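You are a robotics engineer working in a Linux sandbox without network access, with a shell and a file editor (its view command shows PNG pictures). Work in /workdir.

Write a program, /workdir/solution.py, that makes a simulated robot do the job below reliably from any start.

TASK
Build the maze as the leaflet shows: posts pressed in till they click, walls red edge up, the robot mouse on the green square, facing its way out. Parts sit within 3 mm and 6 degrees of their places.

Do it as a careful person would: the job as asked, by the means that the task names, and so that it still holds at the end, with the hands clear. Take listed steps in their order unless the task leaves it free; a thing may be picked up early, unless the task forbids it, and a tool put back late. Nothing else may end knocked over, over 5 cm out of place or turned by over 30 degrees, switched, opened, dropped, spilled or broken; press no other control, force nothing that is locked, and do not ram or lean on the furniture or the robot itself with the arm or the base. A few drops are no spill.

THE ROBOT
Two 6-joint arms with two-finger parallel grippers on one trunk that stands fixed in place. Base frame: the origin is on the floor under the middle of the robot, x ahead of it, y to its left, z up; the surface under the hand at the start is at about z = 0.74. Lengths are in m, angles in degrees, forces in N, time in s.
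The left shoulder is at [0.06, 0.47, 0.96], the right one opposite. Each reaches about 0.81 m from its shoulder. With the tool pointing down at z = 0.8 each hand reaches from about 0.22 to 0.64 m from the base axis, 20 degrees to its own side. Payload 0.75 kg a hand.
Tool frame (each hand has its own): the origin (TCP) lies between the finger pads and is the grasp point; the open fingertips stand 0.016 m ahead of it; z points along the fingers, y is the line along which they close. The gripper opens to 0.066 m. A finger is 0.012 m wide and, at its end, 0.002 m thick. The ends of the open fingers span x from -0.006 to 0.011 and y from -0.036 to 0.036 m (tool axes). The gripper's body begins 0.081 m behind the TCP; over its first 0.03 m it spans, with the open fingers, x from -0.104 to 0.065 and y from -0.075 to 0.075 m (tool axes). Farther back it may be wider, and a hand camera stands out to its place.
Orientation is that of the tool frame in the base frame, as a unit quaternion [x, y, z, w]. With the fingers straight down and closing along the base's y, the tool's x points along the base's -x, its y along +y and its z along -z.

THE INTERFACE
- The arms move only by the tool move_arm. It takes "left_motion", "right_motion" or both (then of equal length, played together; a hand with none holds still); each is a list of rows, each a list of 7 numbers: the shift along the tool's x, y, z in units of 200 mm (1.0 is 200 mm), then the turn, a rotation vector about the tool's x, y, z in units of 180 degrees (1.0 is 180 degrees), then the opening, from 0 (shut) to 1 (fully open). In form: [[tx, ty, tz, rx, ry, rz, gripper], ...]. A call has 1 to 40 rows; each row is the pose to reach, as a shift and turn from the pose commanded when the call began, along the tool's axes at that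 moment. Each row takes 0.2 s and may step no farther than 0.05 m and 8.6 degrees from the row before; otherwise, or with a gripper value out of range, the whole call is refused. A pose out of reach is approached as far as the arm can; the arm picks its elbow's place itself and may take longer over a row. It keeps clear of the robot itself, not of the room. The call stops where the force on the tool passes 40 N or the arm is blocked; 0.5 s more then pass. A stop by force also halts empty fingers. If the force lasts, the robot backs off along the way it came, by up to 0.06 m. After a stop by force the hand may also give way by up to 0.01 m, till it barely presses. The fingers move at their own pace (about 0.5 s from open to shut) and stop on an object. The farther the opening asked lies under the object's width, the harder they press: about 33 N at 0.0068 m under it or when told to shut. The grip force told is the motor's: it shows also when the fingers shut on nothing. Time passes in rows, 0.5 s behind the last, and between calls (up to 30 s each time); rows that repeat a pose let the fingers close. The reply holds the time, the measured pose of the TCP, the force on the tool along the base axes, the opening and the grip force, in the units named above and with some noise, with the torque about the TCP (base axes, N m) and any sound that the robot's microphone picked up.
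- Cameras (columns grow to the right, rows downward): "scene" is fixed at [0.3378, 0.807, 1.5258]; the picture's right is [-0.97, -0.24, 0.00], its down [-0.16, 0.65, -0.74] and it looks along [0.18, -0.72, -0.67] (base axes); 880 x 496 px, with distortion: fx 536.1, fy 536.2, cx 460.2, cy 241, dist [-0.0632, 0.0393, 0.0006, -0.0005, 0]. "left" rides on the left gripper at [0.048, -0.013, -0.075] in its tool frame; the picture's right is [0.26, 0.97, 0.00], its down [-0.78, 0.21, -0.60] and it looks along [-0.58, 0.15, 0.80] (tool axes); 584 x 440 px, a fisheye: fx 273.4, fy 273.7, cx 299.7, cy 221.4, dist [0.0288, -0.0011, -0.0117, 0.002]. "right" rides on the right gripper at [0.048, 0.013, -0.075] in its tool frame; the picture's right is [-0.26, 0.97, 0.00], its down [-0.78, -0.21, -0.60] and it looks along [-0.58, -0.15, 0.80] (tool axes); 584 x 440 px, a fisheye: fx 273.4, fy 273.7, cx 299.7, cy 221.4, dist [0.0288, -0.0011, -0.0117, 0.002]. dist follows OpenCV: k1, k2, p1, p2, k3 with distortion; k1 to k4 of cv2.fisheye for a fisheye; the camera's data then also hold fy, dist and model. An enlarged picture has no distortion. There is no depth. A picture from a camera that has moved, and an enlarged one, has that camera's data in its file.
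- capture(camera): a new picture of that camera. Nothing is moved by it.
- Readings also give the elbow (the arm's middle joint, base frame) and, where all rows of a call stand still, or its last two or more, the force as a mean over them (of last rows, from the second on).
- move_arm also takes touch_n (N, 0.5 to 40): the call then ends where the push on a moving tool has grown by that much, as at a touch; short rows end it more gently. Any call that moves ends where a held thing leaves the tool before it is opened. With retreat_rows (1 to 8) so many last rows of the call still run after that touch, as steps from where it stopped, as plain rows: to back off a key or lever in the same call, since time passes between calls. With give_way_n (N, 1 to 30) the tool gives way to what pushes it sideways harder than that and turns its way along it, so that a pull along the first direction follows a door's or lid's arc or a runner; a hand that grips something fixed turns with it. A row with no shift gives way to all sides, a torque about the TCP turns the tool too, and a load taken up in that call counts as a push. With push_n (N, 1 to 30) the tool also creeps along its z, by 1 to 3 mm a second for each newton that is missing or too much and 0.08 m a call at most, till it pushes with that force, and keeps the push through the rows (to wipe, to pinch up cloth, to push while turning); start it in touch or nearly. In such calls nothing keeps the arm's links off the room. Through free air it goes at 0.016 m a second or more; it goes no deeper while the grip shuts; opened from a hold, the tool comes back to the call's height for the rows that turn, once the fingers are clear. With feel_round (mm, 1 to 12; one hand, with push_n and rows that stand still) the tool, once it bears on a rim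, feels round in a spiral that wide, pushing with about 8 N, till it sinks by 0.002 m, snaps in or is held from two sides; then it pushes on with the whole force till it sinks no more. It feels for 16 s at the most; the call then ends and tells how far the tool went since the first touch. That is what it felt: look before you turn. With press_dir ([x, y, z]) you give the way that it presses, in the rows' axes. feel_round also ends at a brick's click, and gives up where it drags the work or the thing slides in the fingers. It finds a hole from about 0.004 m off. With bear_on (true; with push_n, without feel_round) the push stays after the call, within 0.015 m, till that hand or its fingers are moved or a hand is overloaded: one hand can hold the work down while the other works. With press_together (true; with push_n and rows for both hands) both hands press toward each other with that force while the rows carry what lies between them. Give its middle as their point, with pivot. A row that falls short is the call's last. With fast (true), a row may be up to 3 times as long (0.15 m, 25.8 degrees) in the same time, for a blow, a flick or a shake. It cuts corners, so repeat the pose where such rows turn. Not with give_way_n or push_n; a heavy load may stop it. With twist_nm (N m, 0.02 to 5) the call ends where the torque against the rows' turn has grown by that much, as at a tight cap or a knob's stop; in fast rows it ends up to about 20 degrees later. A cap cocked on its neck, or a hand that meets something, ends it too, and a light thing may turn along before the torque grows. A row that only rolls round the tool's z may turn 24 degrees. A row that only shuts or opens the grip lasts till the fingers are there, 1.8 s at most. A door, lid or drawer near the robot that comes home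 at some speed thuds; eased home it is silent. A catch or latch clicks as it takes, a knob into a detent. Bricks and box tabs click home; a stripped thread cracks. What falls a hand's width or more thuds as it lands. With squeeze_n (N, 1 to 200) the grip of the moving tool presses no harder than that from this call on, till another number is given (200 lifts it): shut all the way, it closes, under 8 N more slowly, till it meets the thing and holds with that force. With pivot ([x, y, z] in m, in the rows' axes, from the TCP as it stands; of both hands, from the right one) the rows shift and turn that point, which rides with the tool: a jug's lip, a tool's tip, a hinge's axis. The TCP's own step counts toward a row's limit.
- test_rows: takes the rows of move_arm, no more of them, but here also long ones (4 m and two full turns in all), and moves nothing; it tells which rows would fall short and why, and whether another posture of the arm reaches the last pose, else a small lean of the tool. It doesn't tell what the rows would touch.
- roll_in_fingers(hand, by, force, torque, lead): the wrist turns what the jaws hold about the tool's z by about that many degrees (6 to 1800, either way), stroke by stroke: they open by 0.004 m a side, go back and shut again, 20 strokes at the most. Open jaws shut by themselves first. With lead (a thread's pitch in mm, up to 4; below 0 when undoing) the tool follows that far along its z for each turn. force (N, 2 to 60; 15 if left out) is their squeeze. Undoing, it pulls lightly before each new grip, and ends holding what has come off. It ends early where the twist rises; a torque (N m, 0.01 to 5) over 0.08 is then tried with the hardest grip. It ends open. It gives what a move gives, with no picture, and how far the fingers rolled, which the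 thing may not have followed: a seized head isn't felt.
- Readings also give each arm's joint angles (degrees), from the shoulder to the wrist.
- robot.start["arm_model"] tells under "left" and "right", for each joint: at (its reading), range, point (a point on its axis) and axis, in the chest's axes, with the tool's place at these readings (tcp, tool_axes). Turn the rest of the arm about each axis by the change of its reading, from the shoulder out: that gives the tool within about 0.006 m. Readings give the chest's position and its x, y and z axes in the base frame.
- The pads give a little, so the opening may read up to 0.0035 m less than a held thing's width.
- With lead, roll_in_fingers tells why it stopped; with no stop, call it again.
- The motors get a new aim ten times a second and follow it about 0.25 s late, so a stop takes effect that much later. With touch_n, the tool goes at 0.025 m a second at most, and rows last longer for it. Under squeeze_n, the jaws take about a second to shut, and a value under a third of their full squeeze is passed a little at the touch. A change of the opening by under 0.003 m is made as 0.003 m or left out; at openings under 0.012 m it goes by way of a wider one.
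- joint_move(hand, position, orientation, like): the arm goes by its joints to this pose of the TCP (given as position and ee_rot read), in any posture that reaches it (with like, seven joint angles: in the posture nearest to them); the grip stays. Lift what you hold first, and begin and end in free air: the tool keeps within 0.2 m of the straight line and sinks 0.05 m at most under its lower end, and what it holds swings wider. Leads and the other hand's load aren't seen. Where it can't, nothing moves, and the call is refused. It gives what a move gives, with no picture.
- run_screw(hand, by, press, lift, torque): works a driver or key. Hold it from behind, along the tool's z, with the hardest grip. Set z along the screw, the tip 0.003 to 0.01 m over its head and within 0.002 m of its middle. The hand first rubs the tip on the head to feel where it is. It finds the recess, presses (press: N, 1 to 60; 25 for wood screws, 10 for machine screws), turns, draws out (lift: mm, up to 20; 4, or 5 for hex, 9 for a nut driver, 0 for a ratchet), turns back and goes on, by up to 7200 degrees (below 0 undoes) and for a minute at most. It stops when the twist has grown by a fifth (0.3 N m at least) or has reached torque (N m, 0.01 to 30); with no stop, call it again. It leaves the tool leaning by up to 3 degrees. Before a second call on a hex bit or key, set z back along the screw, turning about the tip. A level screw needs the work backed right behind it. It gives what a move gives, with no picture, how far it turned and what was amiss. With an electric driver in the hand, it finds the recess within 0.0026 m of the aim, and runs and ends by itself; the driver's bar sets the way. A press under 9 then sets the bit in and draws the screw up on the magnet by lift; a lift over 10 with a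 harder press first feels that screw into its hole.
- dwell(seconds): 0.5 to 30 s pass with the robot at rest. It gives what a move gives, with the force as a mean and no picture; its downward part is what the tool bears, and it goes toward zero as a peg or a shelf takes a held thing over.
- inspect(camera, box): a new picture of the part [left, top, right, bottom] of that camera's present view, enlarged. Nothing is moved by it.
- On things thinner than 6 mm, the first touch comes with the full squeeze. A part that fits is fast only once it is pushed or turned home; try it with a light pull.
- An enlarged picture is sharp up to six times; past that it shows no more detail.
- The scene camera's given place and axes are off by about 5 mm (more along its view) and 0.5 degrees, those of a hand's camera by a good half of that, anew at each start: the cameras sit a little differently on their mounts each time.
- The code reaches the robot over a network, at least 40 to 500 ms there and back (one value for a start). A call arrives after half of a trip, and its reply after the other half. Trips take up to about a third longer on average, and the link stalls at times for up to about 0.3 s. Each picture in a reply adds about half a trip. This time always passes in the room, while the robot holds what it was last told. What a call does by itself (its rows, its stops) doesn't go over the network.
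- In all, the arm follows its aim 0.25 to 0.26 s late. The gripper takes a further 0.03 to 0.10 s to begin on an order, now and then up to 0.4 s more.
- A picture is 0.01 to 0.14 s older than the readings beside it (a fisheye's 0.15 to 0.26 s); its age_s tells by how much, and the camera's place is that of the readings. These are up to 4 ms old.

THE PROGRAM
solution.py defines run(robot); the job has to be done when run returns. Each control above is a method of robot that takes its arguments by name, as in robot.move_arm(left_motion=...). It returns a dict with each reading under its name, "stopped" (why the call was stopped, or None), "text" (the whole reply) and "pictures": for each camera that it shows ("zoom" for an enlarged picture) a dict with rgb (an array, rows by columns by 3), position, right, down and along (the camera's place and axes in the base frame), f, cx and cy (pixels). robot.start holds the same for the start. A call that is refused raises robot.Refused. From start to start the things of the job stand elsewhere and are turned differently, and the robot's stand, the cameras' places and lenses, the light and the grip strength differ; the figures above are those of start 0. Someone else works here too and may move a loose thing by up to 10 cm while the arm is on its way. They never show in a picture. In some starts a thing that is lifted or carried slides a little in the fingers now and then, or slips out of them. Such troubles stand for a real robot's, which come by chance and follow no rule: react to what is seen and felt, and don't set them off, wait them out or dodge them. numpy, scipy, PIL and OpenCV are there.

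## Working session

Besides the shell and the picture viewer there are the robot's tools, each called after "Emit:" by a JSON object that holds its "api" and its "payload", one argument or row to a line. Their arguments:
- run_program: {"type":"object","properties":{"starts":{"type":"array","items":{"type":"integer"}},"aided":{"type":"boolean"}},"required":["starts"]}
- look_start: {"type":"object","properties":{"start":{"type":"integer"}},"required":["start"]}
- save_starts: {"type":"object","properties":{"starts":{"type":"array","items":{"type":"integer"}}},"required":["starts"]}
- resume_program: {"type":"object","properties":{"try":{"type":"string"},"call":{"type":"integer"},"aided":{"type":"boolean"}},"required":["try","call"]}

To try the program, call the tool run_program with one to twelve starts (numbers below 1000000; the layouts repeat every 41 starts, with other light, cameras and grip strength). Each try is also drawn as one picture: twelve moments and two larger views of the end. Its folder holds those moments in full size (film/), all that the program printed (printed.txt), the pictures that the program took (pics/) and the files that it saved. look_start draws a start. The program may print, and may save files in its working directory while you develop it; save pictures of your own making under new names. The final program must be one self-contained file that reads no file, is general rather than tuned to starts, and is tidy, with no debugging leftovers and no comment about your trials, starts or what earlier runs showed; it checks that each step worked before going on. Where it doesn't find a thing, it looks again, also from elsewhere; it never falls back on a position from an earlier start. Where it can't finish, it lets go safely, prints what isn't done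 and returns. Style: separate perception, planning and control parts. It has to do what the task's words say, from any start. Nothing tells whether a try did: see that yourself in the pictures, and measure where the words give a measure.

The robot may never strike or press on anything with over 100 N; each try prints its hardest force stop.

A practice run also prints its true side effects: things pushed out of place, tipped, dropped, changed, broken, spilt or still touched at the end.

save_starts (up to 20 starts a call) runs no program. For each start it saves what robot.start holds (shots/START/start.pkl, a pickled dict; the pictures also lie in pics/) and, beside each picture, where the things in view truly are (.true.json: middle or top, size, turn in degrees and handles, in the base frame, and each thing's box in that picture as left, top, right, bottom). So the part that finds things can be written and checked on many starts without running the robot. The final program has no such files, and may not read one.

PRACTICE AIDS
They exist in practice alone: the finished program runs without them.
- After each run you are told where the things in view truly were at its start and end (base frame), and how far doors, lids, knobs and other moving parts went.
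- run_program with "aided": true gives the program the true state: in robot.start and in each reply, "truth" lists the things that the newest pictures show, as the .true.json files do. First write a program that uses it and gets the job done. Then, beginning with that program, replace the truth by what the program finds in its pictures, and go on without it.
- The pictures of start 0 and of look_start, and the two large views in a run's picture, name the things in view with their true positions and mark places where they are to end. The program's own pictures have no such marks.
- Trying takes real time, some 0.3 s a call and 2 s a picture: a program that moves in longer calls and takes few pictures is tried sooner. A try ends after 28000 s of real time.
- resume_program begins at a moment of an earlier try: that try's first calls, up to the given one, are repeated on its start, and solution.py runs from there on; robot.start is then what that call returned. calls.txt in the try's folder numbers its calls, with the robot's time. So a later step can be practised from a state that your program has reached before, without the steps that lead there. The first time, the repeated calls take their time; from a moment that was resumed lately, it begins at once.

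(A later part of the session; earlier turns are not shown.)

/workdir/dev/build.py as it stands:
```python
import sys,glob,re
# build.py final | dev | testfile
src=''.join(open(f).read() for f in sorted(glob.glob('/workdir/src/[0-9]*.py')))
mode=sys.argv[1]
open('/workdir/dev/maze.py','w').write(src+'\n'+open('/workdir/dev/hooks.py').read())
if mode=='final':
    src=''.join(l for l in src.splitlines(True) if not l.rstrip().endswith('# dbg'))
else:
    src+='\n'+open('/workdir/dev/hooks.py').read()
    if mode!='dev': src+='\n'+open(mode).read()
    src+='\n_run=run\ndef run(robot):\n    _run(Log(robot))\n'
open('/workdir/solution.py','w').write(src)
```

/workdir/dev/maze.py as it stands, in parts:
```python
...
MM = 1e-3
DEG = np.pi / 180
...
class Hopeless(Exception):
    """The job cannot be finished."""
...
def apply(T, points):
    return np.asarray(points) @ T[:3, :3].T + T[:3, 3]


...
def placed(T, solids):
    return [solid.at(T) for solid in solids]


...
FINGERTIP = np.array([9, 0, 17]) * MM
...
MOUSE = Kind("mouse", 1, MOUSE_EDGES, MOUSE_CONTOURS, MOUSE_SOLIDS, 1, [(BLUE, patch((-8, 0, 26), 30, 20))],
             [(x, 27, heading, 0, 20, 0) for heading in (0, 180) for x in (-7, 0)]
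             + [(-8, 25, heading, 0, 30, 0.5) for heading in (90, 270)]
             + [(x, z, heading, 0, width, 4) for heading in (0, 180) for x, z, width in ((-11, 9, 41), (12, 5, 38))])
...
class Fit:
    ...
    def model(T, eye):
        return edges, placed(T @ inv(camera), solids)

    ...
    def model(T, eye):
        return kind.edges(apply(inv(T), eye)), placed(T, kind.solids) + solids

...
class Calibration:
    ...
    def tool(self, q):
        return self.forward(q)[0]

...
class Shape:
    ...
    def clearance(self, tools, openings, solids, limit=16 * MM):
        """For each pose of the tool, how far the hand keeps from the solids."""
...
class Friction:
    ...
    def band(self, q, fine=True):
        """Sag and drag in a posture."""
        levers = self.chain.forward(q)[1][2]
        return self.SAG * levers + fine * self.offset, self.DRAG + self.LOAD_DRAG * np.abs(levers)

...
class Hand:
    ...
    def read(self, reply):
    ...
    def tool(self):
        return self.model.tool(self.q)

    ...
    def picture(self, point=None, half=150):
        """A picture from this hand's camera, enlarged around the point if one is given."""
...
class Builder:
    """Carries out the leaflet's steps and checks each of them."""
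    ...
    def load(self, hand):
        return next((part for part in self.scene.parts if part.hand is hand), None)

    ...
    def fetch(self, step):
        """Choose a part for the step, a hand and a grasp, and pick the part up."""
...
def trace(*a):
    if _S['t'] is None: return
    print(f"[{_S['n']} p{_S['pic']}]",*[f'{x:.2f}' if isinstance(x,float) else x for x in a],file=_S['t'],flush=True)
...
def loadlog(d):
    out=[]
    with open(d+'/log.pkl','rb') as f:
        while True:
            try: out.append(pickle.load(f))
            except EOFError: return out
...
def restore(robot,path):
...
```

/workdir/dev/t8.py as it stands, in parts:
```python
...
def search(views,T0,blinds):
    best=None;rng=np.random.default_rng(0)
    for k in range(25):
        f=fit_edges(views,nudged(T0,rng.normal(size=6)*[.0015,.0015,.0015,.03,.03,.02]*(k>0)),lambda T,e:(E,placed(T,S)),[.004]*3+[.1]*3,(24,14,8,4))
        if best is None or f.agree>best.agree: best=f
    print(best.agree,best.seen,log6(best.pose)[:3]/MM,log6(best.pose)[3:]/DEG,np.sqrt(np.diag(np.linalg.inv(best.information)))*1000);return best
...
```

```bash
cd /workdir; cat > dev/e31.py <<'E'
def run(robot):
    b=restore(robot,'/workdir/runs/063_start14/state_795.pkl')
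    b.hands[1].read(robot.start);b.hands[1].aim=b.hands[1].q.copy()
    def tr(tag):
        t=[t for t in robot.truth if t['name']=='robot mouse']
        print(tag,t and ([round(x,4) for x in t[0]['centre']],t[0]['yaw']))
    old=Builder.hover
    def hv(s,hand,tool,height,rest=3):
        print('height',height)
        old(s,hand,tool,height,rest); hand.picture(np.array([.2,.26,0])); tr(0)
        raise Hopeless('end')
    Builder.hover=hv
    try: b.fetch(b.steps[-1])
    except (Hopeless,Trouble) as e: print(e)
E
python3 dev/build.py dev/e31.py
cat > dev/t4.py <<'E'
exec(open('/workdir/dev/ov.py').read())
d='/workdir/runs/063_start14'
b=restore(None,d+'/state_795.pkl');h=b.hands[0];part=[p for p in b.scene.parts if p.kind is MOUSE][0]
lg=loadlog(d);n=0
S=placed(part.pose,MOUSE.solids)
for i,(name,kw,r) in enumerate(lg):
    if name not in('keep','start'): n+=1
    if n==798 and name=='keep' and kw=='move':
        nm,before,after,batch,band,*_=r
        print('before',before/DEG,'after',after/DEG)
        for a in batch:
            sag,drag=h.friction.band(a,False)
            out=[]
            for q in (a-sag-drag*np.sign(a-before),a-sag,a):
                T=h.model.tool(q);out+=[apply(T,FINGERTIP)/MM,round(h.shape.clearance(T[None],0.056,S,60*MM)[0]/MM,1)]
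            print(a/DEG,*out)
E
python3 dev/t4.py
```

```text
before [ 10.05  -5.48 104.93  -0.05  69.99   0.2 ] after [15.95 62.29 49.7  -1.43 21.14  6.59]
[ 10.59  -3.02 102.58  -0.01  67.48   0.4 ] [-130.28  403.72  241.12] 54.0 [-127.88  400.43  240.23] 54.0 [-125.43  399.98  250.34] 54.0
[ 11.47   0.33 101.08  -0.21  64.85   1.01] [-113.4   393.16  228.91] 54.0 [-110.82  391.1   227.73] 54.0 [-108.09  390.56  238.49] 54.0
[11.94  3.39 99.47 -0.26 62.39  1.32] [-96.6  386.11 218.48] 54.0 [-94.11 383.94 216.98] 54.0 [-91.12 383.32 228.41] 54.0
[12.41  6.45 97.85 -0.31 59.93  1.63] [-80.31 378.86 207.32] 54.0 [-77.93 376.57 205.49] 54.0 [-74.66 375.86 217.6 ] 54.0
[12.81  9.48 96.02 -0.36 57.47  1.93] [-63.42 371.76 196.86] 54.0 [-61.16 369.36 194.68] 54.0 [-57.61 368.57 207.54] 54.0
[13.2  12.52 94.2  -0.41 55.01  2.24] [-47.07 364.51 185.73] 54.0 [-44.95 362.01 183.2 ] 54.0 [-41.1  361.12 196.81] 54.0
[13.54 15.56 92.16 -0.46 52.55  2.55] [-30.09 357.36 175.24] 54.0 [-28.12 354.76 172.35] 54.0 [-23.97 353.77 186.78] 54.0
[13.87 18.6  90.11 -0.51 50.09  2.86] [-13.7  350.11 164.15] 54.0 [-11.9  347.42 160.89] 54.0 [ -7.42 346.32 176.15] 54.0
[14.16 21.67 87.83 -0.56 47.63  3.17] [  3.39 342.91 153.66] 54.0 [  5.01 340.13 150.  ] 54.0 [  9.8  338.93 166.17] 54.0
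[14.45 24.74 85.55 -0.61 45.17  3.48] [ 19.82 335.67 142.63] 54.0 [ 21.23 332.81 138.57] 54.0 [ 26.37 331.49 155.65] 54.0
[14.69 27.88 82.98 -0.66 42.71  3.79] [ 37.03 328.42 132.14] 54.0 [ 38.22 325.49 127.66] 54.0 [ 43.7  324.06 145.74] 54.0
[14.94 31.03 80.41 -0.71 40.25  4.09] [ 53.48 321.19 121.16] 54.0 [ 54.44 318.19 116.26] 54.0 [ 60.28 316.63 135.34] 54.0
[15.15 34.3  77.5  -0.76 37.78  4.4 ] [ 70.83 313.9  110.7 ] 54.0 [ 71.54 310.83 105.35] 54.0 [ 77.73 309.16 125.51] 54.0
[15.37 37.57 74.58 -0.8  35.32  4.71] [ 87.28 306.69  99.8 ] 54.0 [ 87.72 303.56  94.01] 54.0 [ 94.28 301.76 115.25] 54.0
[15.55 41.05 71.2  -0.85 32.86  5.02] [104.82 299.34  89.37] 54.0 [104.97 296.16  83.1 ] 54.0 [111.89 294.23 105.53] 54.0
[15.74 44.53 67.81 -0.9  30.4   5.33] [121.24 292.16  78.56] 54.0 [121.1  288.93  71.84] 54.0 [128.38 286.87  95.43] 54.0
[15.9  48.35 63.76 -0.95 27.93  5.64] [139.05 284.72  68.18] 54.0 [138.57 281.45  60.96] 54.0 [146.21 279.27  85.85] 54.0
[16.06 52.16 59.71 -1.   25.47  5.94] [155.4  277.58  57.52] 52.3 [154.58 274.28  49.82] 44.6 [162.56 271.97  75.96] 54.0
[16.2  56.59 54.55 -1.05 23.01  6.25] [173.68 270.    47.21] 35.8 [172.47 266.67  38.98] 31.7 [180.78 264.25  66.57] 47.1
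[16.34 61.01 49.4  -1.1  20.54  6.56] [189.81 262.93  36.76] 19.9 [188.21 259.59  28.04] 17.1 [196.82 257.06  56.97] 37.5
[16.11 62.01 47.9  -1.04 21.39  6.37] [192.19 265.34  33.14] 15.1 [190.53 262.02  24.37] 12.4 [199.25 259.49  53.4 ] 34.0
[16.11 62.01 47.9  -1.04 21.39  6.37] [192.19 265.34  33.14] 15.1 [190.53 262.02  24.37] 12.4 [199.25 259.49  53.4 ] 34.0
[16.11 62.01 47.9  -1.04 21.39  6.37] [192.19 265.34  33.14] 15.1 [190.53 262.02  24.37] 12.4 [199.25 259.49  53.4 ] 34.0
[16.11 62.01 47.9  -1.04 21.39  6.37] [192.19 265.34  33.14] 15.1 [190.53 262.02  24.37] 12.4 [199.25 259.49  53.4 ] 34.0
```

Emit:
{"api": "resume_program", "payload": {
  "try": "063_start14",
  "call": 797,
  "aided": true
}}

```text
start 14: the program ran to its end; ended at 1341 s after 2 calls; force stops 0; side effects: none; picture: runs/065_start14/film.png
truly, at the start (base frame, m): maze wall middle [0.389, -0.177, 0.76], turned -71.0 degrees; maze wall middle [0.401, -0.297, 0.76], turned -66.0 degrees; maze wall middle [0.538, -0.324, 0.76], turned -67.0 degrees; maze wall middle [0.583, -0.285, 0.76], turned -91.0 degrees; maze wall middle [0.635, -0.295, 0.76], turned -96.0 degrees; maze wall middle [0.726, -0.324, 0.76], turned -106.0 degrees; goal beacon middle [0.645, 0.265, 0.77], turned 90.0 degrees; robot mouse middle [0.769, 0.262, 0.756], turned -69.0 degrees; maze post middle [0.455, 0.325, 0.768], turned -90.0 degrees; maze post middle [0.505, 0.325, 0.768], turned -90.0 degrees; maze post middle [0.555, 0.325, 0.768], turned -90.0 degrees; maze post middle [0.455, 0.275, 0.768], turned -90.0 degrees; maze post middle [0.505, 0.275, 0.768], turned -90.0 degrees; maze post middle [0.555, 0.275, 0.768], turned -90.0 degrees
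truly, at the end (base frame, m): maze wall middle [0.604, 0.135, 0.772], turned -90.0 degrees; maze wall middle [0.65, 0.0, 0.772], turned 180.0 degrees; maze wall middle [0.515, 0.045, 0.772], turned 90.0 degrees; maze wall middle [0.47, 0.09, 0.772], turned -1.0 degrees; maze wall middle [0.606, -0.045, 0.772], turned -90.0 degrees; maze wall middle [0.56, -0.089, 0.772], turned -180.0 degrees; goal beacon middle [0.65, -0.045, 0.77], turned -98.0 degrees; robot mouse middle [0.847, 0.291, 0.756], turned -93.0 degrees; maze post middle [0.515, 0.09, 0.768], turned -1.0 degrees; maze post middle [0.515, 0.0, 0.768], turned 1.0 degrees; maze post middle [0.515, -0.09, 0.768], turned -90.0 degrees; maze post middle [0.605, 0.0, 0.768], turned 180.0 degrees; maze post middle [0.605, 0.09, 0.768], turned 0.0 degrees; maze post middle [0.605, -0.09, 0.768], turned 179.0 degrees; leaflet middle [0.819, -0.004, 0.873], turned -89.0 degrees
height 0.0248
0 ([0.847, 0.291, 0.756], -93.0)
end
```

```bash
cd /workdir; ls runs/065_start14/film runs/065_start14; cat runs/065_start14/calls.txt | tail -4
```

```text
runs/065_start14:
calls.txt
film
film.png
log.pkl
pics
printed.txt
solution.py
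trace.txt

runs/065_start14/film:
00_0s.png
01_37s.png
02_97s.png
03_144s.png
04_206s.png
05_291s.png
06_454s.png
07_628s.png
08_783s.png
09_920s.png
10_1174s.png
11_1341s.png
796 1331.2 s move_arm
797 1332.0 s joint_move
798 1340.3 s move_arm
799 1340.4 s inspect
```

View /workdir/runs/065_start14/film.png

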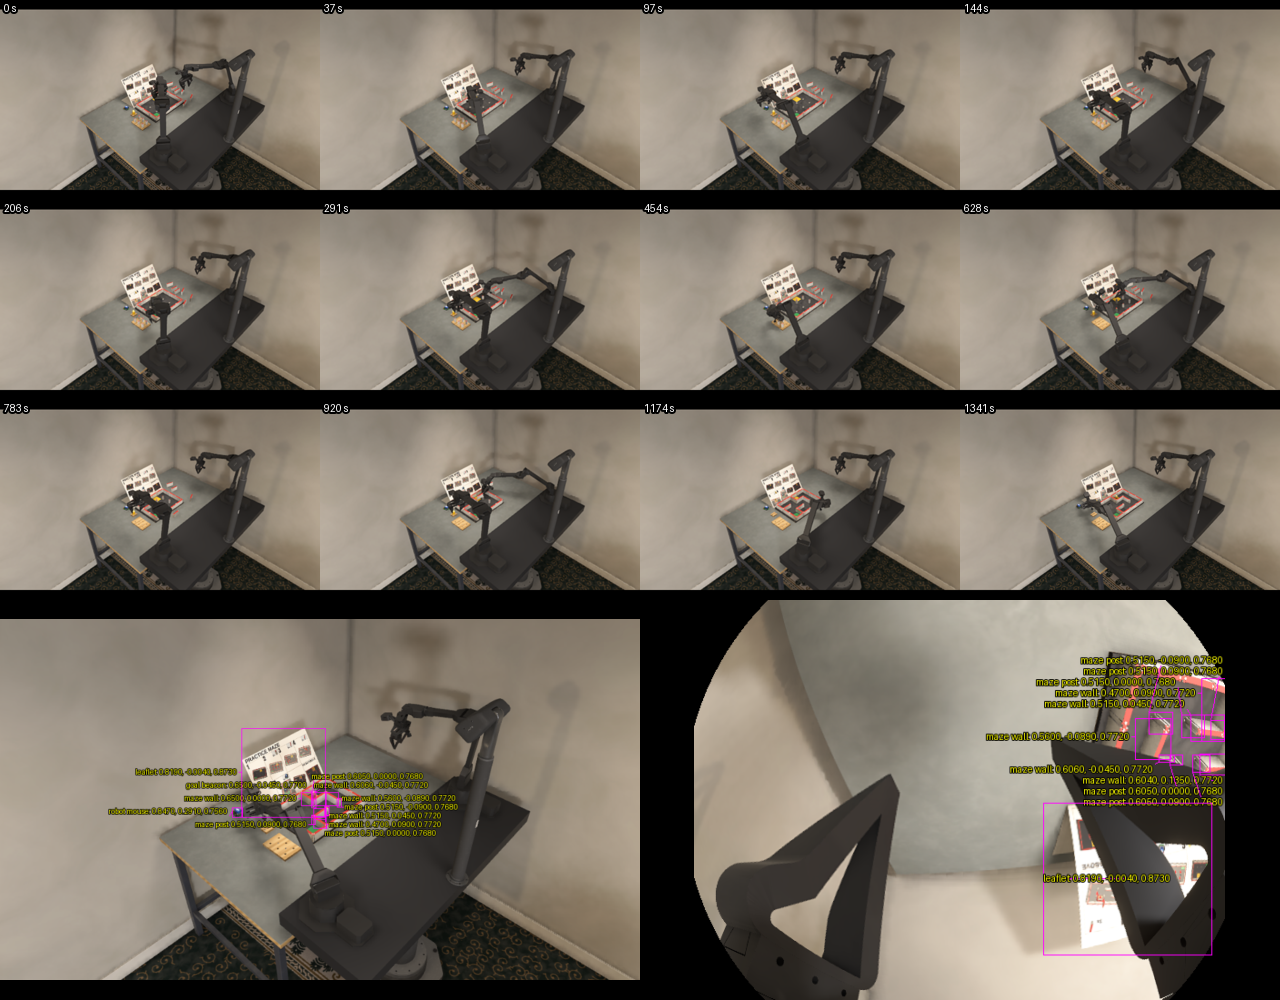

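```bash
cd /workdir; python3 - <<'E'
exec(open('/workdir/dev/ov.py').read())
for d in ('063_start14','065_start14'):
    lg=loadlog('/workdir/runs/'+d);last=None
    for name,kw,r in lg:
        if name!='keep' and 'truth' in r:
            t=[t for t in r['truth'] if t['name']=='robot mouse']
            if t and (t[0]['centre'],t[0]['yaw'])!=last: last=(t[0]['centre'],t[0]['yaw']);print(d,name,r.get('clock'),last)
E
sed -e 's/old(s,hand,tool,height,rest)/old(s,hand,tool,height+15*MM,rest)/' dev/e31.py > dev/e32.py; python3 dev/build.py dev/e32.py
```

```text
063_start14 start 0.0 ([0.769, 0.262, 0.756], -69.0)
063_start14 move_arm 1337.4 ([0.847, 0.291, 0.756], -91.0)
065_start14 start 1332.0 ([0.769, 0.262, 0.756], -69.0)
065_start14 move_arm 1340.3 ([0.847, 0.291, 0.756], -93.0)
```

Emit:
{"api": "resume_program", "payload": {
  "try": "063_start14",
  "call": 797,
  "aided": true
}}

```text
start 14: the program ran to its end; ended at 1340 s after 2 calls; force stops 0; side effects: none; picture: runs/066_start14/film.png
truly, at the start (base frame, m): maze wall middle [0.389, -0.177, 0.76], turned -71.0 degrees; maze wall middle [0.401, -0.297, 0.76], turned -66.0 degrees; maze wall middle [0.538, -0.324, 0.76], turned -67.0 degrees; maze wall middle [0.583, -0.285, 0.76], turned -91.0 degrees; maze wall middle [0.635, -0.295, 0.76], turned -96.0 degrees; maze wall middle [0.726, -0.324, 0.76], turned -106.0 degrees; goal beacon middle [0.645, 0.265, 0.77], turned 90.0 degrees; robot mouse middle [0.769, 0.262, 0.756], turned -69.0 degrees; maze post middle [0.455, 0.325, 0.768], turned -90.0 degrees; maze post middle [0.505, 0.325, 0.768], turned -90.0 degrees; maze post middle [0.555, 0.325, 0.768], turned -90.0 degrees; maze post middle [0.455, 0.275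, 0.768], turned -90.0 degrees; maze post middle [0.505, 0.275, 0.768], turned -90.0 degrees; maze post middle [0.555, 0.275, 0.768], turned -90.0 degrees
truly, at the end (base frame, m): maze wall middle [0.604, 0.135, 0.772], turned -90.0 degrees; maze wall middle [0.65, 0.0, 0.772], turned 180.0 degrees; maze wall middle [0.515, 0.045, 0.772], turned 90.0 degrees; maze wall middle [0.47, 0.09, 0.772], turned -1.0 degrees; maze wall middle [0.606, -0.045, 0.772], turned -90.0 degrees; maze wall middle [0.56, -0.089, 0.772], turned -180.0 degrees; goal beacon middle [0.65, -0.045, 0.77], turned -98.0 degrees; robot mouse middle [0.847, 0.291, 0.756], turned -91.0 degrees; maze post middle [0.515, 0.09, 0.768], turned -1.0 degrees; maze post middle [0.515, 0.0, 0.768], turned 1.0 degrees; maze post middle [0.515, -0.09, 0.768], turned -90.0 degrees; maze post middle [0.605, 0.0, 0.768], turned 180.0 degrees; maze post middle [0.605, 0.09, 0.768], turned 0.0 degrees; maze post middle [0.605, -0.09, 0.768], turned 179.0 degrees; leaflet middle [0.819, -0.004, 0.873], turned -89.0 degrees
height 0.0248
0 ([0.847, 0.291, 0.756], -91.0)
end
```

```bash
cd /workdir; cat > dev/t5.py <<'E'
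exec(open('/workdir/dev/ov.py').read())
d='/workdir/runs/063_start14'
b=restore(None,d+'/state_795.pkl');h=b.hands[0];c=h.chain
print(c.low/DEG,c.high/DEG);print(c.points,c.tool[:3,3]);print([np.linalg.norm(c.points[i]-c.points[j]) for i,j in((1,2),(2,4))],np.linalg.norm(c.tool[:3,3]-c.points[4]))
print(h.model.offsets/DEG)
for j2 in (66,68,69,70):
  for j5 in (-20,-10,0,5,10,15,20,30):
    best=None
    for j3 in np.arange(0,90,0.1):
        q=np.array([14,j2,j3,0,j5,0])*DEG;T=h.model.tool(q);p=apply(T,FINGERTIP)
        if p[2]<0.0195: best=(j3,p/MM,np.degrees(np.arccos(-T[2,2])),np.hypot(*(p+[.5,-.47,0])[:2]));break
    print(j2,j5,best)
E
python3 dev/t5.py; python3 - <<'E'
import pickle,glob,json
import numpy as np
rows=[]
for f in sorted(glob.glob('/workdir/shots/*/pics/*scene*.true.json')):
    t=json.load(open(f));t=t if isinstance(t,list) else t.get('things',t)
    m=[x for x in t if x['name']=='robot mouse']
    if m: 
        c=m[0]['centre'];rows.append((int(f.split('/')[3]),c[0],c[1],m[0]['yaw'],round(float(np.hypot(c[0]-.06,c[1]-.47)),3)))
for r in sorted(rows): print(r)
E
```

```text
[-175. -104.    2. -175. -105. -175.] [175.  70. 178. 175. 126. 175.]
[[0.06 0.47 0.91]
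 [0.06 0.47 0.96]
 [0.14 0.4  1.25]
 [0.29 0.27 1.25]
 [0.37 0.2  1.25]
 [0.37 0.21 1.14]] [0.36 0.21 1.05]
[np.float64(0.3058546386766105), np.float64(0.29999058318553934)] 0.19975147058282197
[-0.05 -0.05 -0.23 -1.95 -3.01 -3.  ]
66 -20 (np.float64(63.0), array([202.81, 280.88,  18.97]), np.float64(74.2663782886753), np.float64(0.7278124263695505))
66 -10 (np.float64(58.400000000000006), array([209.97, 280.32,  19.23]), np.float64(68.86931949209695), np.float64(0.7348743193577816))
66 0 (np.float64(54.1), array([212.59, 280.97,  19.  ]), np.float64(63.17321883046679), np.float64(0.7372404643338261))
66 5 (np.float64(52.0), array([212.47, 281.66,  19.19]), np.float64(60.27552840509713), np.float64(0.7369469412165098))
66 10 (np.float64(50.0), array([211.12, 282.68,  19.09]), np.float64(57.27808812889845), np.float64(0.7353811527101414))
66 15 (np.float64(48.0), array([208.98, 283.88,  19.48]), np.float64(54.28091139961971), np.float64(0.7329998716962053))
66 20 (np.float64(46.2), array([205.19, 285.5 ,  18.86]), np.float64(51.08402832602243), np.float64(0.7289264545594627))
66 30 (np.float64(42.6), array([195.35, 289.25,  19.29]), np.float64(44.69128817164723), np.float64(0.7184539759096218))
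68 -20 (np.float64(59.6), array([210.83, 278.81,  19.34]), np.float64(75.66622002778087), np.float64(0.736094099658706))
68 -10 (np.float64(55.1), array([217.57, 278.36,  18.99]), np.float64(70.16925562417855), np.float64(0.7427204776691124))
68 0 (np.float64(50.800000000000004), array([220.2 , 279.01,  18.8 ]), np.float64(64.47320443833253), np.float64(0.7450914223009402))
68 5 (np.float64(48.7), array([220.07, 279.71,  18.99]), np.float64(61.57552227125421), np.float64(0.7447935739952269))
68 10 (np.float64(46.7), array([218.72, 280.72,  18.85]), np.float64(58.57807667025938), np.float64(0.7432305316403094))
68 15 (np.float64(44.7), array([216.57, 281.92,  19.19]), np.float64(55.58087854675438), np.float64(0.7408408227887806))
68 20 (np.float64(42.800000000000004), array([213.21, 283.43,  19.25]), np.float64(52.483949080191486), np.float64(0.7372106881452072))
68 30 (np.float64(39.2), array([203.36, 287.19,  19.43]), np.float64(46.09103813630397), np.float64(0.7267306442173695))
69 -20 (np.float64(58.0), array([214.21, 277.94,  18.77]), np.float64(76.26615325634603), np.float64(0.7395798775564314))
69 -10 (np.float64(53.400000000000006), array([221.35, 277.38,  19.28]), np.float64(70.86922197465583), np.float64(0.7466284372809234))
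69 0 (np.float64(49.1), array([223.98, 278.03,  19.13]), np.float64(65.17319689509344), np.float64(0.7490014558720895))
69 5 (np.float64(47.0), array([223.86, 278.73,  19.31]), np.float64(62.275518984732734), np.float64(0.7487013400752283))
69 10 (np.float64(45.0), array([222.51, 279.74,  19.15]), np.float64(59.27807045577743), np.float64(0.7471401083090915))
69 15 (np.float64(43.0), array([220.35, 280.95,  19.47]), np.float64(56.280860965545656), np.float64(0.7447463695937038))
69 20 (np.float64(41.1), array([216.99, 282.46,  19.48]), np.float64(53.18391008580086), np.float64(0.7411157683910409))
69 30 (np.float64(37.6), array([206.74, 286.31,  18.77]), np.float64(46.690933885580115), np.float64(0.7302159562615946))
70 -20 (np.float64(56.300000000000004), array([217.84, 277.  ,  19.  ]), np.float64(76.96607611893371), np.float64(0.7433347192242383))
70 -10 (np.float64(51.800000000000004), array([224.59, 276.55,  18.8 ]), np.float64(71.4691935284789), np.float64(0.74996752333303))
70 0 (np.float64(47.400000000000006), array([227.61, 277.1 ,  19.47]), np.float64(65.87318949024483), np.float64(0.752751307278774))
70 5 (np.float64(45.400000000000006), array([227.09, 277.9 ,  18.85]), np.float64(62.87551617562819), np.float64(0.7520400056528812))
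70 10 (np.float64(43.300000000000004), array([226.14, 278.8 ,  19.47]), np.float64(59.978064208708034), np.float64(0.750889777523876))
70 15 (np.float64(41.400000000000006), array([223.58, 280.12,  18.96]), np.float64(56.88084594959512), np.float64(0.7480835978488071))
70 20 (np.float64(39.5), array([220.22, 281.62,  18.94]), np.float64(53.7838769719501), np.float64(0.7444530258011518))
70 30 (np.float64(35.9), array([210.37, 285.38,  18.88]), np.float64(47.39081432405528), np.float64(0.7339715516867198))
(0, 0.603, 0.413, -50.0, 0.546)
(1, 0.756, 0.328, -78.0, 0.71)
(2, 0.743, 0.363, -64.0, 0.691)
(3, 0.716, 0.357, -88.0, 0.666)
(4, 0.541, 0.415, -87.0, 0.484)
(5, 0.635, 0.354, -54.0, 0.587)
(6, 0.644, 0.385, -103.0, 0.59)
(7, 0.731, 0.247, -38.0, 0.707)
(8, 0.749, 0.308, -46.0, 0.708)
(9, 0.723, 0.325, -83.0, 0.679)
(10, 0.673, 0.364, -52.0, 0.622)
(11, 0.606, 0.406, -98.0, 0.55)
(12, 0.765, 0.298, -63.0, 0.726)
(13, 0.689, 0.342, -79.0, 0.642)
(14, 0.769, 0.262, -69.0, 0.739)
(15, 0.768, 0.273, -62.0, 0.735)
(16, 0.767, 0.357, -95.0, 0.716)
(17, 0.66, 0.33, -92.0, 0.616)
(18, 0.651, 0.392, -64.0, 0.596)
(19, 0.731, 0.302, -70.0, 0.692)
(41, 0.603, 0.413, -50.0, 0.546)
(42, 0.756, 0.328, -78.0, 0.71)
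(43, 0.742, 0.363, -64.0, 0.69)
(44, 0.716, 0.357, -88.0, 0.666)
(45, 0.541, 0.415, -87.0, 0.484)
(46, 0.635, 0.354, -54.0, 0.587)
(47, 0.644, 0.385, -103.0, 0.59)
(48, 0.731, 0.248, -38.0, 0.707)
(49, 0.749, 0.308, -46.0, 0.708)
(50, 0.723, 0.325, -83.0, 0.679)
(51, 0.674, 0.364, -52.0, 0.623)
(52, 0.606, 0.406, -98.0, 0.55)
(53, 0.765, 0.298, -63.0, 0.726)
(54, 0.689, 0.342, -79.0, 0.642)
(55, 0.769, 0.262, -69.0, 0.739)
(56, 0.768, 0.274, -62.0, 0.735)
(57, 0.767, 0.357, -95.0, 0.716)
(58, 0.66, 0.33, -92.0, 0.616)
(59, 0.652, 0.392, -64.0, 0.597)
(60, 0.731, 0.302, -70.0, 0.692)
(82, 0.603, 0.413, -50.0, 0.546)
(83, 0.756, 0.328, -78.0, 0.71)
(84, 0.743, 0.363, -64.0, 0.691)
(85, 0.716, 0.357, -88.0, 0.666)
(86, 0.541, 0.415, -87.0, 0.484)
(87, 0.635, 0.354, -54.0, 0.587)
(88, 0.644, 0.385, -103.0, 0.59)
(89, 0.731, 0.247, -38.0, 0.707)
(90, 0.749, 0.308, -46.0, 0.708)
(91, 0.723, 0.324, -83.0, 0.679)
(92, 0.674, 0.364, -52.0, 0.623)
(93, 0.606, 0.406, -98.0, 0.55)
(94, 0.765, 0.298, -63.0, 0.726)
(95, 0.689, 0.342, -79.0, 0.642)
(96, 0.769, 0.261, -69.0, 0.739)
(97, 0.768, 0.274, -62.0, 0.735)
(98, 0.767, 0.357, -95.0, 0.716)
(99, 0.66, 0.33, -92.0, 0.616)
(100, 0.652, 0.392, -64.0, 0.597)
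(101, 0.731, 0.302, -70.0, 0.692)
```

```bash
cd /workdir; cat > dev/m1.py <<'E'
import glob,sys,re
for d in sorted(glob.glob('/workdir/runs/*')):
    if int(d.split('/')[-1][:3])<int(sys.argv[1]): continue
    try: L=open(d+'/trace.txt').read().split('\n')
    except OSError: continue
    idx=[i for i,l in enumerate(L) if '== TAKE mouse' in l or '== DRAG mouse' in l]
    for i in idx[:4]:
        if '-150' in L[i][:45] or re.search(r'mouse \[-2',L[i]): continue
        out=[re.sub(r'\s+',' ',L[i].split('] ',1)[1])[3:]]
        for l in L[i+1:i+30]:
            if '== ' in l: break
            if 'clasp' in l: out.append('w'+l.split('clasp')[1].split()[0])
            if 'examine' in l: out.append('ex '+' '.join(l.split('examine')[1].split()[:2])+re.sub(r'\s+',' ',l.split('slip')[1].split(']')[0])+']')
            if 'TROUBLE' in l: out.append(l.split('TROUBLE')[1])
        print(d.split('/')[-1],' | '.join(out))
E
python3 dev/m1.py 54 | cut -c1-260
```

```text
055_start14 TAKE mouse [209.35 260.96 -12. ] l lean 50 hd -16 roll 0 J2 68 J4 -1 J5 22 [-7. 0. 27.] skew 38.00 cost 31.87 | w19.20 | ex 165 194 [-2.33 0.03 1.64 1.12 -7.09 1.44]
056_start16 TAKE mouse [207.55 359.39 -12. ] l lean 45 hd -5 roll 0 J2 64 J4 -12 J5 24 [ 0. 0. 27.] skew 0.00 cost 5.75 | w18.90 | ex 155 185 [ 0.69 1.18 -0.45 -0.69 0.44 -1.02]
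057_start8 TAKE mouse [188.28 306.65 -12. ] l lean 40 hd -34 roll 10 J2 63 J4 28 J5 32 [-8. 0. 25.] skew 10.00 cost 3.46 | w30.20 | ex 143 189 [ 1.82 -3.62 1.09 7.23 -0.33 -5.23]
057_start8 DRAG mouse [ 95.73 219.48 20.02] [ 3.47 19.7 0. ] l lean 20 hd -17 roll 20 J2 54 J4 -8 J5 37
057_start8 DRAG mouse [ 81.5 224.33 20.21] [ 3.47 19.7 0. ] l lean 20 hd -43 roll -20 J2 52 J4 16 J5 39
057_start8 TAKE mouse [ 68.52 227.87 19.75] l lean -31 hd -13 roll 0 J2 46 J4 -19 J5 23 [-11. 0. 9.] skew 10.00 cost 11.83 | w40.90 | ex 82 106 [-2.55 -0.8 3.73 7.05 -0.48 -5.86]
058_start14 TAKE mouse [207.5 261.25 -12. ] l lean 50 hd -16 roll 0 J2 68 J4 -1 J5 22 [-7. 0. 27.] skew 38.00 cost 28.81 | w19.20 | ex 166 192 [-1.74 -0.97 0.93 2.37 -5.03 0.49]
058_start3 TAKE mouse [156.22 358.07 -12. ] l lean 30 hd 3 roll 0 J2 58 J4 -10 J5 38 [ 0. 0. 27.] skew 0.00 cost 2.38 | w18.90 | ex 171 188 [ 1.98 -0.2 -0.86 0.04 0.99 -0.26]
058_start3 TAKE mouse [-88.94 137.51 0.36] l lean 5 hd 0 roll 0 J2 44 J4 -2 J5 58 [ 0. 0. 27.] skew 0.00 cost 0.63 | w18.90 | ex 176 191 [ 0. -0.35 -1.03 0.47 0.8 -0.37]
059_start1 TAKE mouse [197.22 327.26 -12. ] l lean 50 hd 12 roll 0 J2 65 J4 -51 J5 31 [ 0. 0. 27.] skew 0.00 cost 6.34 | w18.90 | ex 159 203 [ 0.69 -0.5 0.14 -0.19 0.19 -0.56]
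059_start13 TAKE mouse [129. 342.17 -12. ] l lean 25 hd 11 roll 0 J2 58 J4 -16 J5 49 [ 0. 0. 27.] skew 0.00 cost 2.14 | w18.90 | ex 176 201 [ 1.23 -0.37 0.46 0.8 0.93 -0.39]
059_start5 TAKE mouse [ 74.76 353.31 -12. ] l lean 15 hd 37 roll 0 J2 56 J4 -18 J5 63 [ 0. 0. 27.] skew 0.00 cost 1.41 | w18.90 | ex 174 208 [ 1.2 0.89 0.22 0.56 0.74 -0.15]
059_start7 TAKE mouse [169.04 246.52 -12. ] l lean 40 hd -38 roll 0 J2 63 J4 27 J5 32 [-8. 0. 25.] skew 0.00 cost 2.60 | w29.00 | ex 151 182 [ 0.57 0.42 -0.68 -0.06 -0.12 -0.27]
059_start9 TAKE mouse [163.44 324.29 -12. ] l lean 30 hd 7 roll 0 J2 62 J4 -17 J5 44 [ 0. 0. 27.] skew 0.00 cost 3.22 | w18.90 | ex 175 204 [ 1.23 -0.17 -3.6 0.06 0.99 -0.11]
059_start9 TAKE mouse [-90.08 133. 0.33] l lean 5 hd -0 roll 0 J2 44 J4 -5 J5 57 [ 0. 0. 27.] skew 0.00 cost 0.63 | w18.90 | ex 172 203 [ 1.84 -0.31 -1.36 0.4 1.23 0.41]
060_start11 TAKE mouse [ 44.32 406.79 -12. ] l lean 5 hd -8 roll 0 J2 49 J4 -4 J5 60 [ 0. 0. 27.] skew 0.00 cost 0.62 | w18.90 | ex 175 197 [ 3.31 0.71 -1.18 0.34 0.51 -0.75]
060_start2 TAKE mouse [183.6 362.97 -12. ] l lean 30 hd 6 roll 0 J2 64 J4 -13 J5 46 [-7. 0. 27.] skew 20.00 cost 6.39 | w19.10 | ex 163 191 [ 2.48 -0.28 -0.26 1.18 1.36 1.1 ]
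060_start5 TAKE mouse [ 74.79 353.28 -12. ] l lean 15 hd 37 roll 0 J2 56 J4 -18 J5 63 [ 0. 0. 27.] skew 0.00 cost 1.41 | w18.90 | ex 174 209 [ 2.49 1.06 -0.75 0.39 0.61 0.52]
061_start0 TAKE mouse [ 43.05 413.07 -12. ] l lean 5 hd 40 roll 0 J2 51 J4 -5 J5 67 [ 0. 0. 27.] skew 0.00 cost 0.65 | w18.90 | ex 177 204 [ 1.64 -0.04 1.05 0.81 0.38 -0.02]
061_start10 TAKE mouse [113.99 363.82 -12. ] l lean 25 hd 39 roll 0 J2 59 J4 -26 J5 59 [ 0. 0. 27.] skew 0.00 cost 2.49 | w18.90 | ex 176 199 [-0.46 0.1 -2.95 0.45 0.85 -0.37]
061_start12 TAKE mouse [204.13 297.2 -12. ] l lean 40 hd -31 roll 30 J2 65 J4 39 J5 26 [-8. 0. 25.] skew 30.00 cost 13.26 | w32.00 |  the left hand has no good hold of the mouse
061_start12 TAKE mouse [204.09 297.26 -11.15] l lean 55 hd 7 roll 0 J2 66 J4 -63 J5 26 [-7. 0. 27.] skew 20.00 cost 17.33 | w19.10 | ex 158 195 [-1.61 -0.72 2.31 0.65 -1.01 0.06]
061_start15 TAKE mouse [207.24 272.53 -12. ] l lean 30 hd -20 roll 30 J2 65 J4 5 J5 26 [-8. 0. 25.] skew 30.00 cost 12.73 | w32.00 |  the left hand has no good hold of the mouse
061_start15 TAKE mouse [207.29 272.99 -11.98] l lean 35 hd -26 roll 30 J2 64 J4 20 J5 22 [-8. 0. 25.] skew 30.00 cost 18.58 | w32.00 |  the left hand has no good hold of the mouse
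061_start15 TAKE mouse [208.41 274.36 -11.77] l lean 50 hd -2 roll 0 J2 65 J4 -40 J5 19 [ 0. 0. 27.] skew 30.00 cost 22.51 | w19.20 | ex 167 206 [ 0.49 0.65 -0.77 1.13 0.14 0.41]
061_start17 TAKE mouse [100.16 330.58 -12. ] l lean 15 hd -1 roll 0 J2 55 J4 -4 J5 53 [ 0. 0. 27.] skew 0.00 cost 1.31 | w18.90 | ex 171 189 [0.64 0.6 0.04 0.49 0.89 0.1 ]
061_start3 TAKE mouse [156.07 357.88 -12. ] l lean 30 hd 3 roll 0 J2 57 J4 -9 J5 38 [ 0. 0. 27.] skew 0.00 cost 2.37 | w18.90 | ex 170 186 [ 0.1 -0.1 0.39 0. 0.98 0.1 ]
061_start6 TAKE mouse [ 82.7 385.33 -12. ] l lean 10 hd -13 roll 0 J2 52 J4 -1 J5 54 [ 0. 0. 27.] skew 0.00 cost 0.83 | w18.90 | ex 174 193 [ 0.47 0.51 -0.12 -0.13 0.68 -0.09]
061_start8 TAKE mouse [188.28 306.68 -12. ] l lean 40 hd -34 roll 10 J2 63 J4 29 J5 32 [-8. 0. 25.] skew 10.00 cost 3.44 | w30.00 | ex 145 185 [ 0.12 -2.96 0.6 6.58 -0.46 -4. ]
062_start10 TAKE mouse [114.01 363.68 -12. ] l lean 25 hd 39 roll 0 J2 60 J4 -26 J5 59 [ 0. 0. 27.] skew 0.00 cost 2.50 | w18.90 | ex 178 200 [ 1.2 0.24 -0.72 0.31 0.55 -0.39]
062_start14 TAKE mouse [207.36 261.27 -12. ] l lean 50 hd -16 roll 0 J2 68 J4 -1 J5 22 [-7. 0. 27.] skew 38.00 cost 28.41 | w19.20 | ex 160 189 [-4.03 -0.28 5.53 0.65 -0.74 0.47]
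062_start19 TAKE mouse [170.75 301.61 -12. ] l lean 30 hd 1 roll 0 J2 64 J4 -17 J5 45 [-7. 0. 27.] skew 20.00 cost 6.37 | w19.00 | ex 153 180 [-0.46 -0.55 -1.89 0.71 0.07 0.45]
063_start1 TAKE mouse [197.38 327.39 -12. ] l lean 50 hd 12 roll 0 J2 65 J4 -51 J5 31 [ 0. 0. 27.] skew 0.00 cost 6.33 | w18.90 | ex 158 195 [ 1.03 -0.72 -1.95 0.6 0.19 0.1 ]
063_start13 TAKE mouse [129.34 342.12 -12. ] l lean 25 hd 11 roll 0 J2 58 J4 -16 J5 49 [ 0. 0. 27.] skew 0.00 cost 2.14 | w18.90 | ex 170 198 [ 1.73 0.07 -0.61 0.19 0.8 0. ]
063_start14 TAKE mouse [207.4 261.35 -12. ] l lean 50 hd -16 roll 0 J2 68 J4 -1 J5 22 [-7. 0. 27.] skew 38.00 cost 28.37 |  the mouse is no longer there |  no hand gets at the mouse |  no hand gets at the mouse |  no hand gets at the mouse
063_start15 TAKE mouse [207.51 272.31 -12. ] l lean 30 hd -20 roll 30 J2 66 J4 6 J5 26 [-8. 0. 25.] skew 30.00 cost 13.03 | w32.20 | ex 70 178 [-1.79 -9.71 -1.76 17.17 -1.28 -9.98]
063_start18 TAKE mouse [ 91.61 391.63 -12. ] l lean 15 hd 26 roll 0 J2 53 J4 -9 J5 56 [ 0. 0. 27.] skew 0.00 cost 1.17 | w19.10 | ex 180 190 [ 0.75 -0.28 -0.51 -0.1 0.95 -0.27]
063_start7 TAKE mouse [169.46 246.32 -12. ] l lean 40 hd -38 roll 0 J2 63 J4 26 J5 32 [-8. 0. 25.] skew 0.00 cost 2.62 | w29.00 | ex 151 183 [ 0.03 0.42 -0.93 0.21 0.1 0.21]
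064_start14 TAKE mouse [207.4 261.35 -12. ] l lean 50 hd -16 roll 0 J2 68 J4 -1 J5 22 [-7. 0. 27.] skew 38.00 cost 28.37
065_start14 TAKE mouse [207.4 261.35 -12. ] l lean 50 hd -16 roll 0 J2 68 J4 -1 J5 22 [-7. 0. 27.] skew 38.00 cost 28.37
066_start14 TAKE mouse [207.4 261.35 -12. ] l lean 50 hd -16 roll 0 J2 68 J4 -1 J5 22 [-7. 0. 27.] skew 38.00 cost 28.37
```

```bash
cd /workdir; grep -n "" runs/063_start14/trace.txt | sed -n '640,872p' | grep -E "==|TROUBLE|examine|both|clasp|TEXT|check " | cut -c1-230
```

```text
648:[610 p122] check wall 66 69 [ 45.13 -45.51   0.08] moved [ 0.13 -0.51  0.08 -0.25  0.15 -0.39] TRUE d [-0.2  0.4 -0.1] dyaw 0.4 tilt 0/0.3
650:[610 p122] == TAKE wall [ 166.65 -324.59  -12.  ] r lean 30 hd 43 roll -20 J2 62 J4 30 J5 43 [ 0.  0. 31.] skew 20.00 cost 4.85
658:[617 p123] clasp 11.20 12.00 [-12.02  -1.81   2.9 ] [0.77 0.59 0.5 ]
660:[620 p124] examine 86 93 slip [-1.7  -0.89 -1.4   1.03 -1.76 -0.63] board 0 0 [ 0. -0.  0.] at [ 176.65 -324.51   35.67] TRUE d [0.2 0.1 0.6] dyaw -0.1 tilt 20/20.3
662:[620 p124] == PUT wall goal [  0. -90.   0.] r lean 28 hd 2 roll 1 J2 52 J4 -25 J5 45 cost 0.07
664:[622 p125] examine 73 93 slip [ 0.07  0.15  0.1  -0.15  0.03  0.23] board 77 83 [ 0.52 -0.67  0.06] at [ -7.02 -93.86  54.25] TRUE d [-1.   1.   0.7] dyaw -0.1 tilt 0/0.4
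681:[638 p126] check wall 64 71 [  0.21 -89.34   0.07] moved [0.21 0.66 0.07 0.13 0.19 0.07] TRUE d [-0.3  0.4 -0.1] dyaw -0.1 tilt 0/0.2
683:[638 p126] == TAKE beacon [ 84.2  265.06   0.  ] l lean 55 hd -59 roll 0 J2 55 J4 81 J5 45 [ 0.  0. 12.] skew 0.00 cost 0.96
694:[649 p127] clasp 22.40 24.00 [-8.08  1.46  4.58] [ 0.54 -0.33  0.66]
697:[653 p128] examine 189 225 slip [ 3.63  0.2   0.88 -0.75 -0.7   0.3 ] board 113 155 [ 0.58 -0.32 -0.34] at [ 87.68 265.09  48.66] TRUE d [-0.2  0.6  0.1] dyaw -6.0 tilt 1/1.8
710:[666 p130] == TAKE beacon [-201.7   -16.11   -0.54] r lean -34 hd 95 roll -5 J2 38 J4 59 J5 29 [ 0.  0. 34.] skew 10.00 cost 4.74
718:[673 p131] clasp 18.40 20.00 [-4.13 -4.76  4.04] [1.18 0.37 0.29]
721:[677 p132] examine 134 171 slip [ 0.55 -0.23  3.2  -0.   -0.38 -0.18] board 35 36 [ 0.19  0.21 -0.55] at [-199.52  -13.     44.67] TRUE d [0.1 0.2 0.5] dyaw 5.2 tilt 89/87.4
723:[677 p132] == PUT beacon goal [ 90.24 -44.58   5.48] r lean 51 hd 60 roll 0 J2 64 J4 47 J5 31 cost 5.92
725:[678 p132] TEXT move_arm stopped in row 30 (right hand): the held thing left the tool; the commanded pose is now the measured one ['stopped in row 30 (right hand): the held thing left the tool; the commanded pose is now the me
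726:[680 p132] TROUBLE the right arm was held up: stopped in row 30 (right hand): the held thing left the tool; the commanded pose is now the measured one
730:[683 p133]   recheck mouse 114 200
733:[685 p134] == DRAG beacon [25.3  -3.64 24.02] [-37.59 -13.68   0.  ] r lean 30 hd 44 roll -20 J2 62 J4 3 J5 36
746:[697 p136]   recheck mouse 136 195
749:[699 p137] == TAKE beacon [11.92 11.91 11.17] l lean 35 hd -62 roll -15 J2 65 J4 26 J5 41 [0. 0. 8.] skew 38.00 cost 17.00
759:[709 p138] clasp 22.40 24.00 [-7.93  5.54  3.94] [-0.4  -2.23  1.37]
762:[713 p139] examine 70 150 slip [ 0.8   3.95 -0.88  2.53 33.04  4.79] board 62 77 [0.71 0.12 0.26] at [ 6.28  8.58 55.41] TRUE d [-0.5 -5.1 -3.4] dyaw 4.7 tilt 94/90.1
764:[713 p139] == HANDOVER 15.38 l lean 51 hd 2 roll 26 J2 43 J4 -65 J5 62 r lean -25 hd 116 roll 54 J2 48 J4 65 J5 67
766:[715 p140] examine 74 127 slip [-1.96  1.    4.86  4.21 11.99  5.08] board 229 287 [ 0.45 -0.41 -0.14] at [-175.84    7.39   96.19] TRUE d [ 3.8 -2.1 -4.6] dyaw 3.5 tilt 89/75.9
767:[715 p140] TROUBLE the beacon has slid in the fingers
769:[716 p140] == HANDOVER 15.38 l lean 51 hd 2 roll 26 J2 43 J4 -65 J5 62 r lean -25 hd 116 roll 54 J2 48 J4 65 J5 67
771:[718 p141] examine 70 129 slip [-1.7   1.03  4.57  3.24 13.19  3.82] board 224 287 [ 0.15 -0.42 -0.28] at [-175.92    7.9    95.19] TRUE d [ 3.8 -2.6 -4.6] dyaw 3.4 tilt 89/75.9
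772:[718 p141] TROUBLE the beacon has slid in the fingers
774:[719 p141] == HANDOVER 15.38 l lean 51 hd 2 roll 26 J2 43 J4 -65 J5 62 r lean -25 hd 116 roll 54 J2 48 J4 65 J5 67
776:[721 p142] examine 77 128 slip [-2.07  0.97  5.01  4.27 12.03  5.13] board 232 288 [ 0.19 -0.29 -0.23] at [-175.46    8.01   95.76] TRUE d [ 3.4 -1.8 -5.2] dyaw 3.3 tilt 89/75.8
777:[721 p142] TROUBLE the beacon has slid in the fingers
779:[722 p142] == HANDOVER 15.38 l lean 51 hd 2 roll 26 J2 43 J4 -65 J5 62 r lean -25 hd 116 roll 54 J2 48 J4 65 J5 67
781:[724 p143] examine 70 129 slip [-1.59  1.01  4.4   3.08 13.58  3.6 ] board 220 286 [ 0.57 -0.36 -0.16] at [-176.09    7.94   94.34] TRUE d [ 4.  -2.6 -4.7] dyaw 3.3 tilt 89/76.0
782:[724 p143] TROUBLE the beacon has slid in the fingers
784:[725 p143] == HANDOVER 15.38 l lean 51 hd 2 roll 26 J2 43 J4 -65 J5 62 r lean -25 hd 116 roll 54 J2 48 J4 65 J5 67
786:[727 p144] examine 76 128 slip [-2.03  0.95  5.01  4.44 12.18  5.04] board 227 284 [ 0.15 -0.35 -0.09] at [-175.09    8.82   95.88] TRUE d [ 4.  -2.6 -5.4] dyaw 4.2 tilt 89/75.7
787:[727 p144] TROUBLE the beacon has slid in the fingers
820:[749 p148] == TAKE beacon [-201.75   10.22   -0.18] l lean 16 hd -32 roll 0 J2 48 J4 -8 J5 48 [ 0.  0. 16.] skew 0.00 cost 0.00
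829:[757 p149] clasp 22.40 24.00 [-7.02  9.85  2.55] [ 0.92 -0.89  0.51]
832:[761 p150] examine 142 167 slip [ 0.48  0.16  3.83  0.35 -0.87  0.32] board 48 55 [ 0.57 -0.09  0.01] at [-199.06    9.97   44.71] TRUE d [-1.3  0.8  1.6] dyaw -2.7 tilt 91/87.8
834:[761 p150] == HANDOVER 15.21 l lean 30 hd 3 roll 36 J2 43 J4 -51 J5 61 r lean -36 hd 106 roll 21 J2 39 J4 49 J5 53
836:[763 p151] examine 155 167 slip [-0.01 -0.    0.15 -0.44 -0.22  0.02] board 238 309 [ 0.02 -0.2  -0.11] at [-172.02   14.57   95.5 ] TRUE d [-1.7  0.6  0.5] dyaw 1.8 tilt 79/77.3
845:[769 p152] clasp 18.40 20.00 [-3.48 -3.77  3.06] [ 0.17  0.01 -0.98]
847:[774 p153] examine 125 147 slip [ 0.67 -1.15 -0.37  1.92 -0.21 -0.5 ] board 133 146 [ 0.11 -0.19  0.17] at [-174.48   12.96   94.82] TRUE d [-0.6  0.9 -1.1] dyaw 1.9 tilt 79/76.4
848:[774 p153] == PUT beacon goal [ 89.58 -45.24   5.48] r lean 44 hd 19 roll 3 J2 64 J4 -25 J5 33 cost 6.14
850:[776 p154] examine 121 144 slip [-0.11  0.04 -0.49  3.8  -0.83  4.27] board 71 78 [-0.59  0.64  0.81] at [ 82.31 -49.99  24.43] TRUE d [ 1.   0.7 -1.6] dyaw -7.1 tilt 2/4.7
851:[776 p154] TROUBLE the beacon has slid in the fingers
853:[777 p154] == PUT beacon goal [ 89.58 -45.24   5.48] r lean 43 hd 24 roll 3 J2 63 J4 -18 J5 30 cost 9.21
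855:[779 p155] examine 131 150 slip [ 0.13  0.    0.09 -0.79  0.47 -0.76] board 82 97 [0.67 0.34 0.73] at [ 83.92 -48.87  24.74] TRUE d [ 1.1  0.5 -0.9] dyaw 7.1 tilt 1/3.7
866:[789 p156] check beacon 121 182 [ 90.13 -45.08   2.98] moved [ 0.13 -0.08  2.98  0.82 -3.55 -0.07] TRUE d [ 1.   0.3 -3.1] dyaw 7.0 tilt 0/3.6
```

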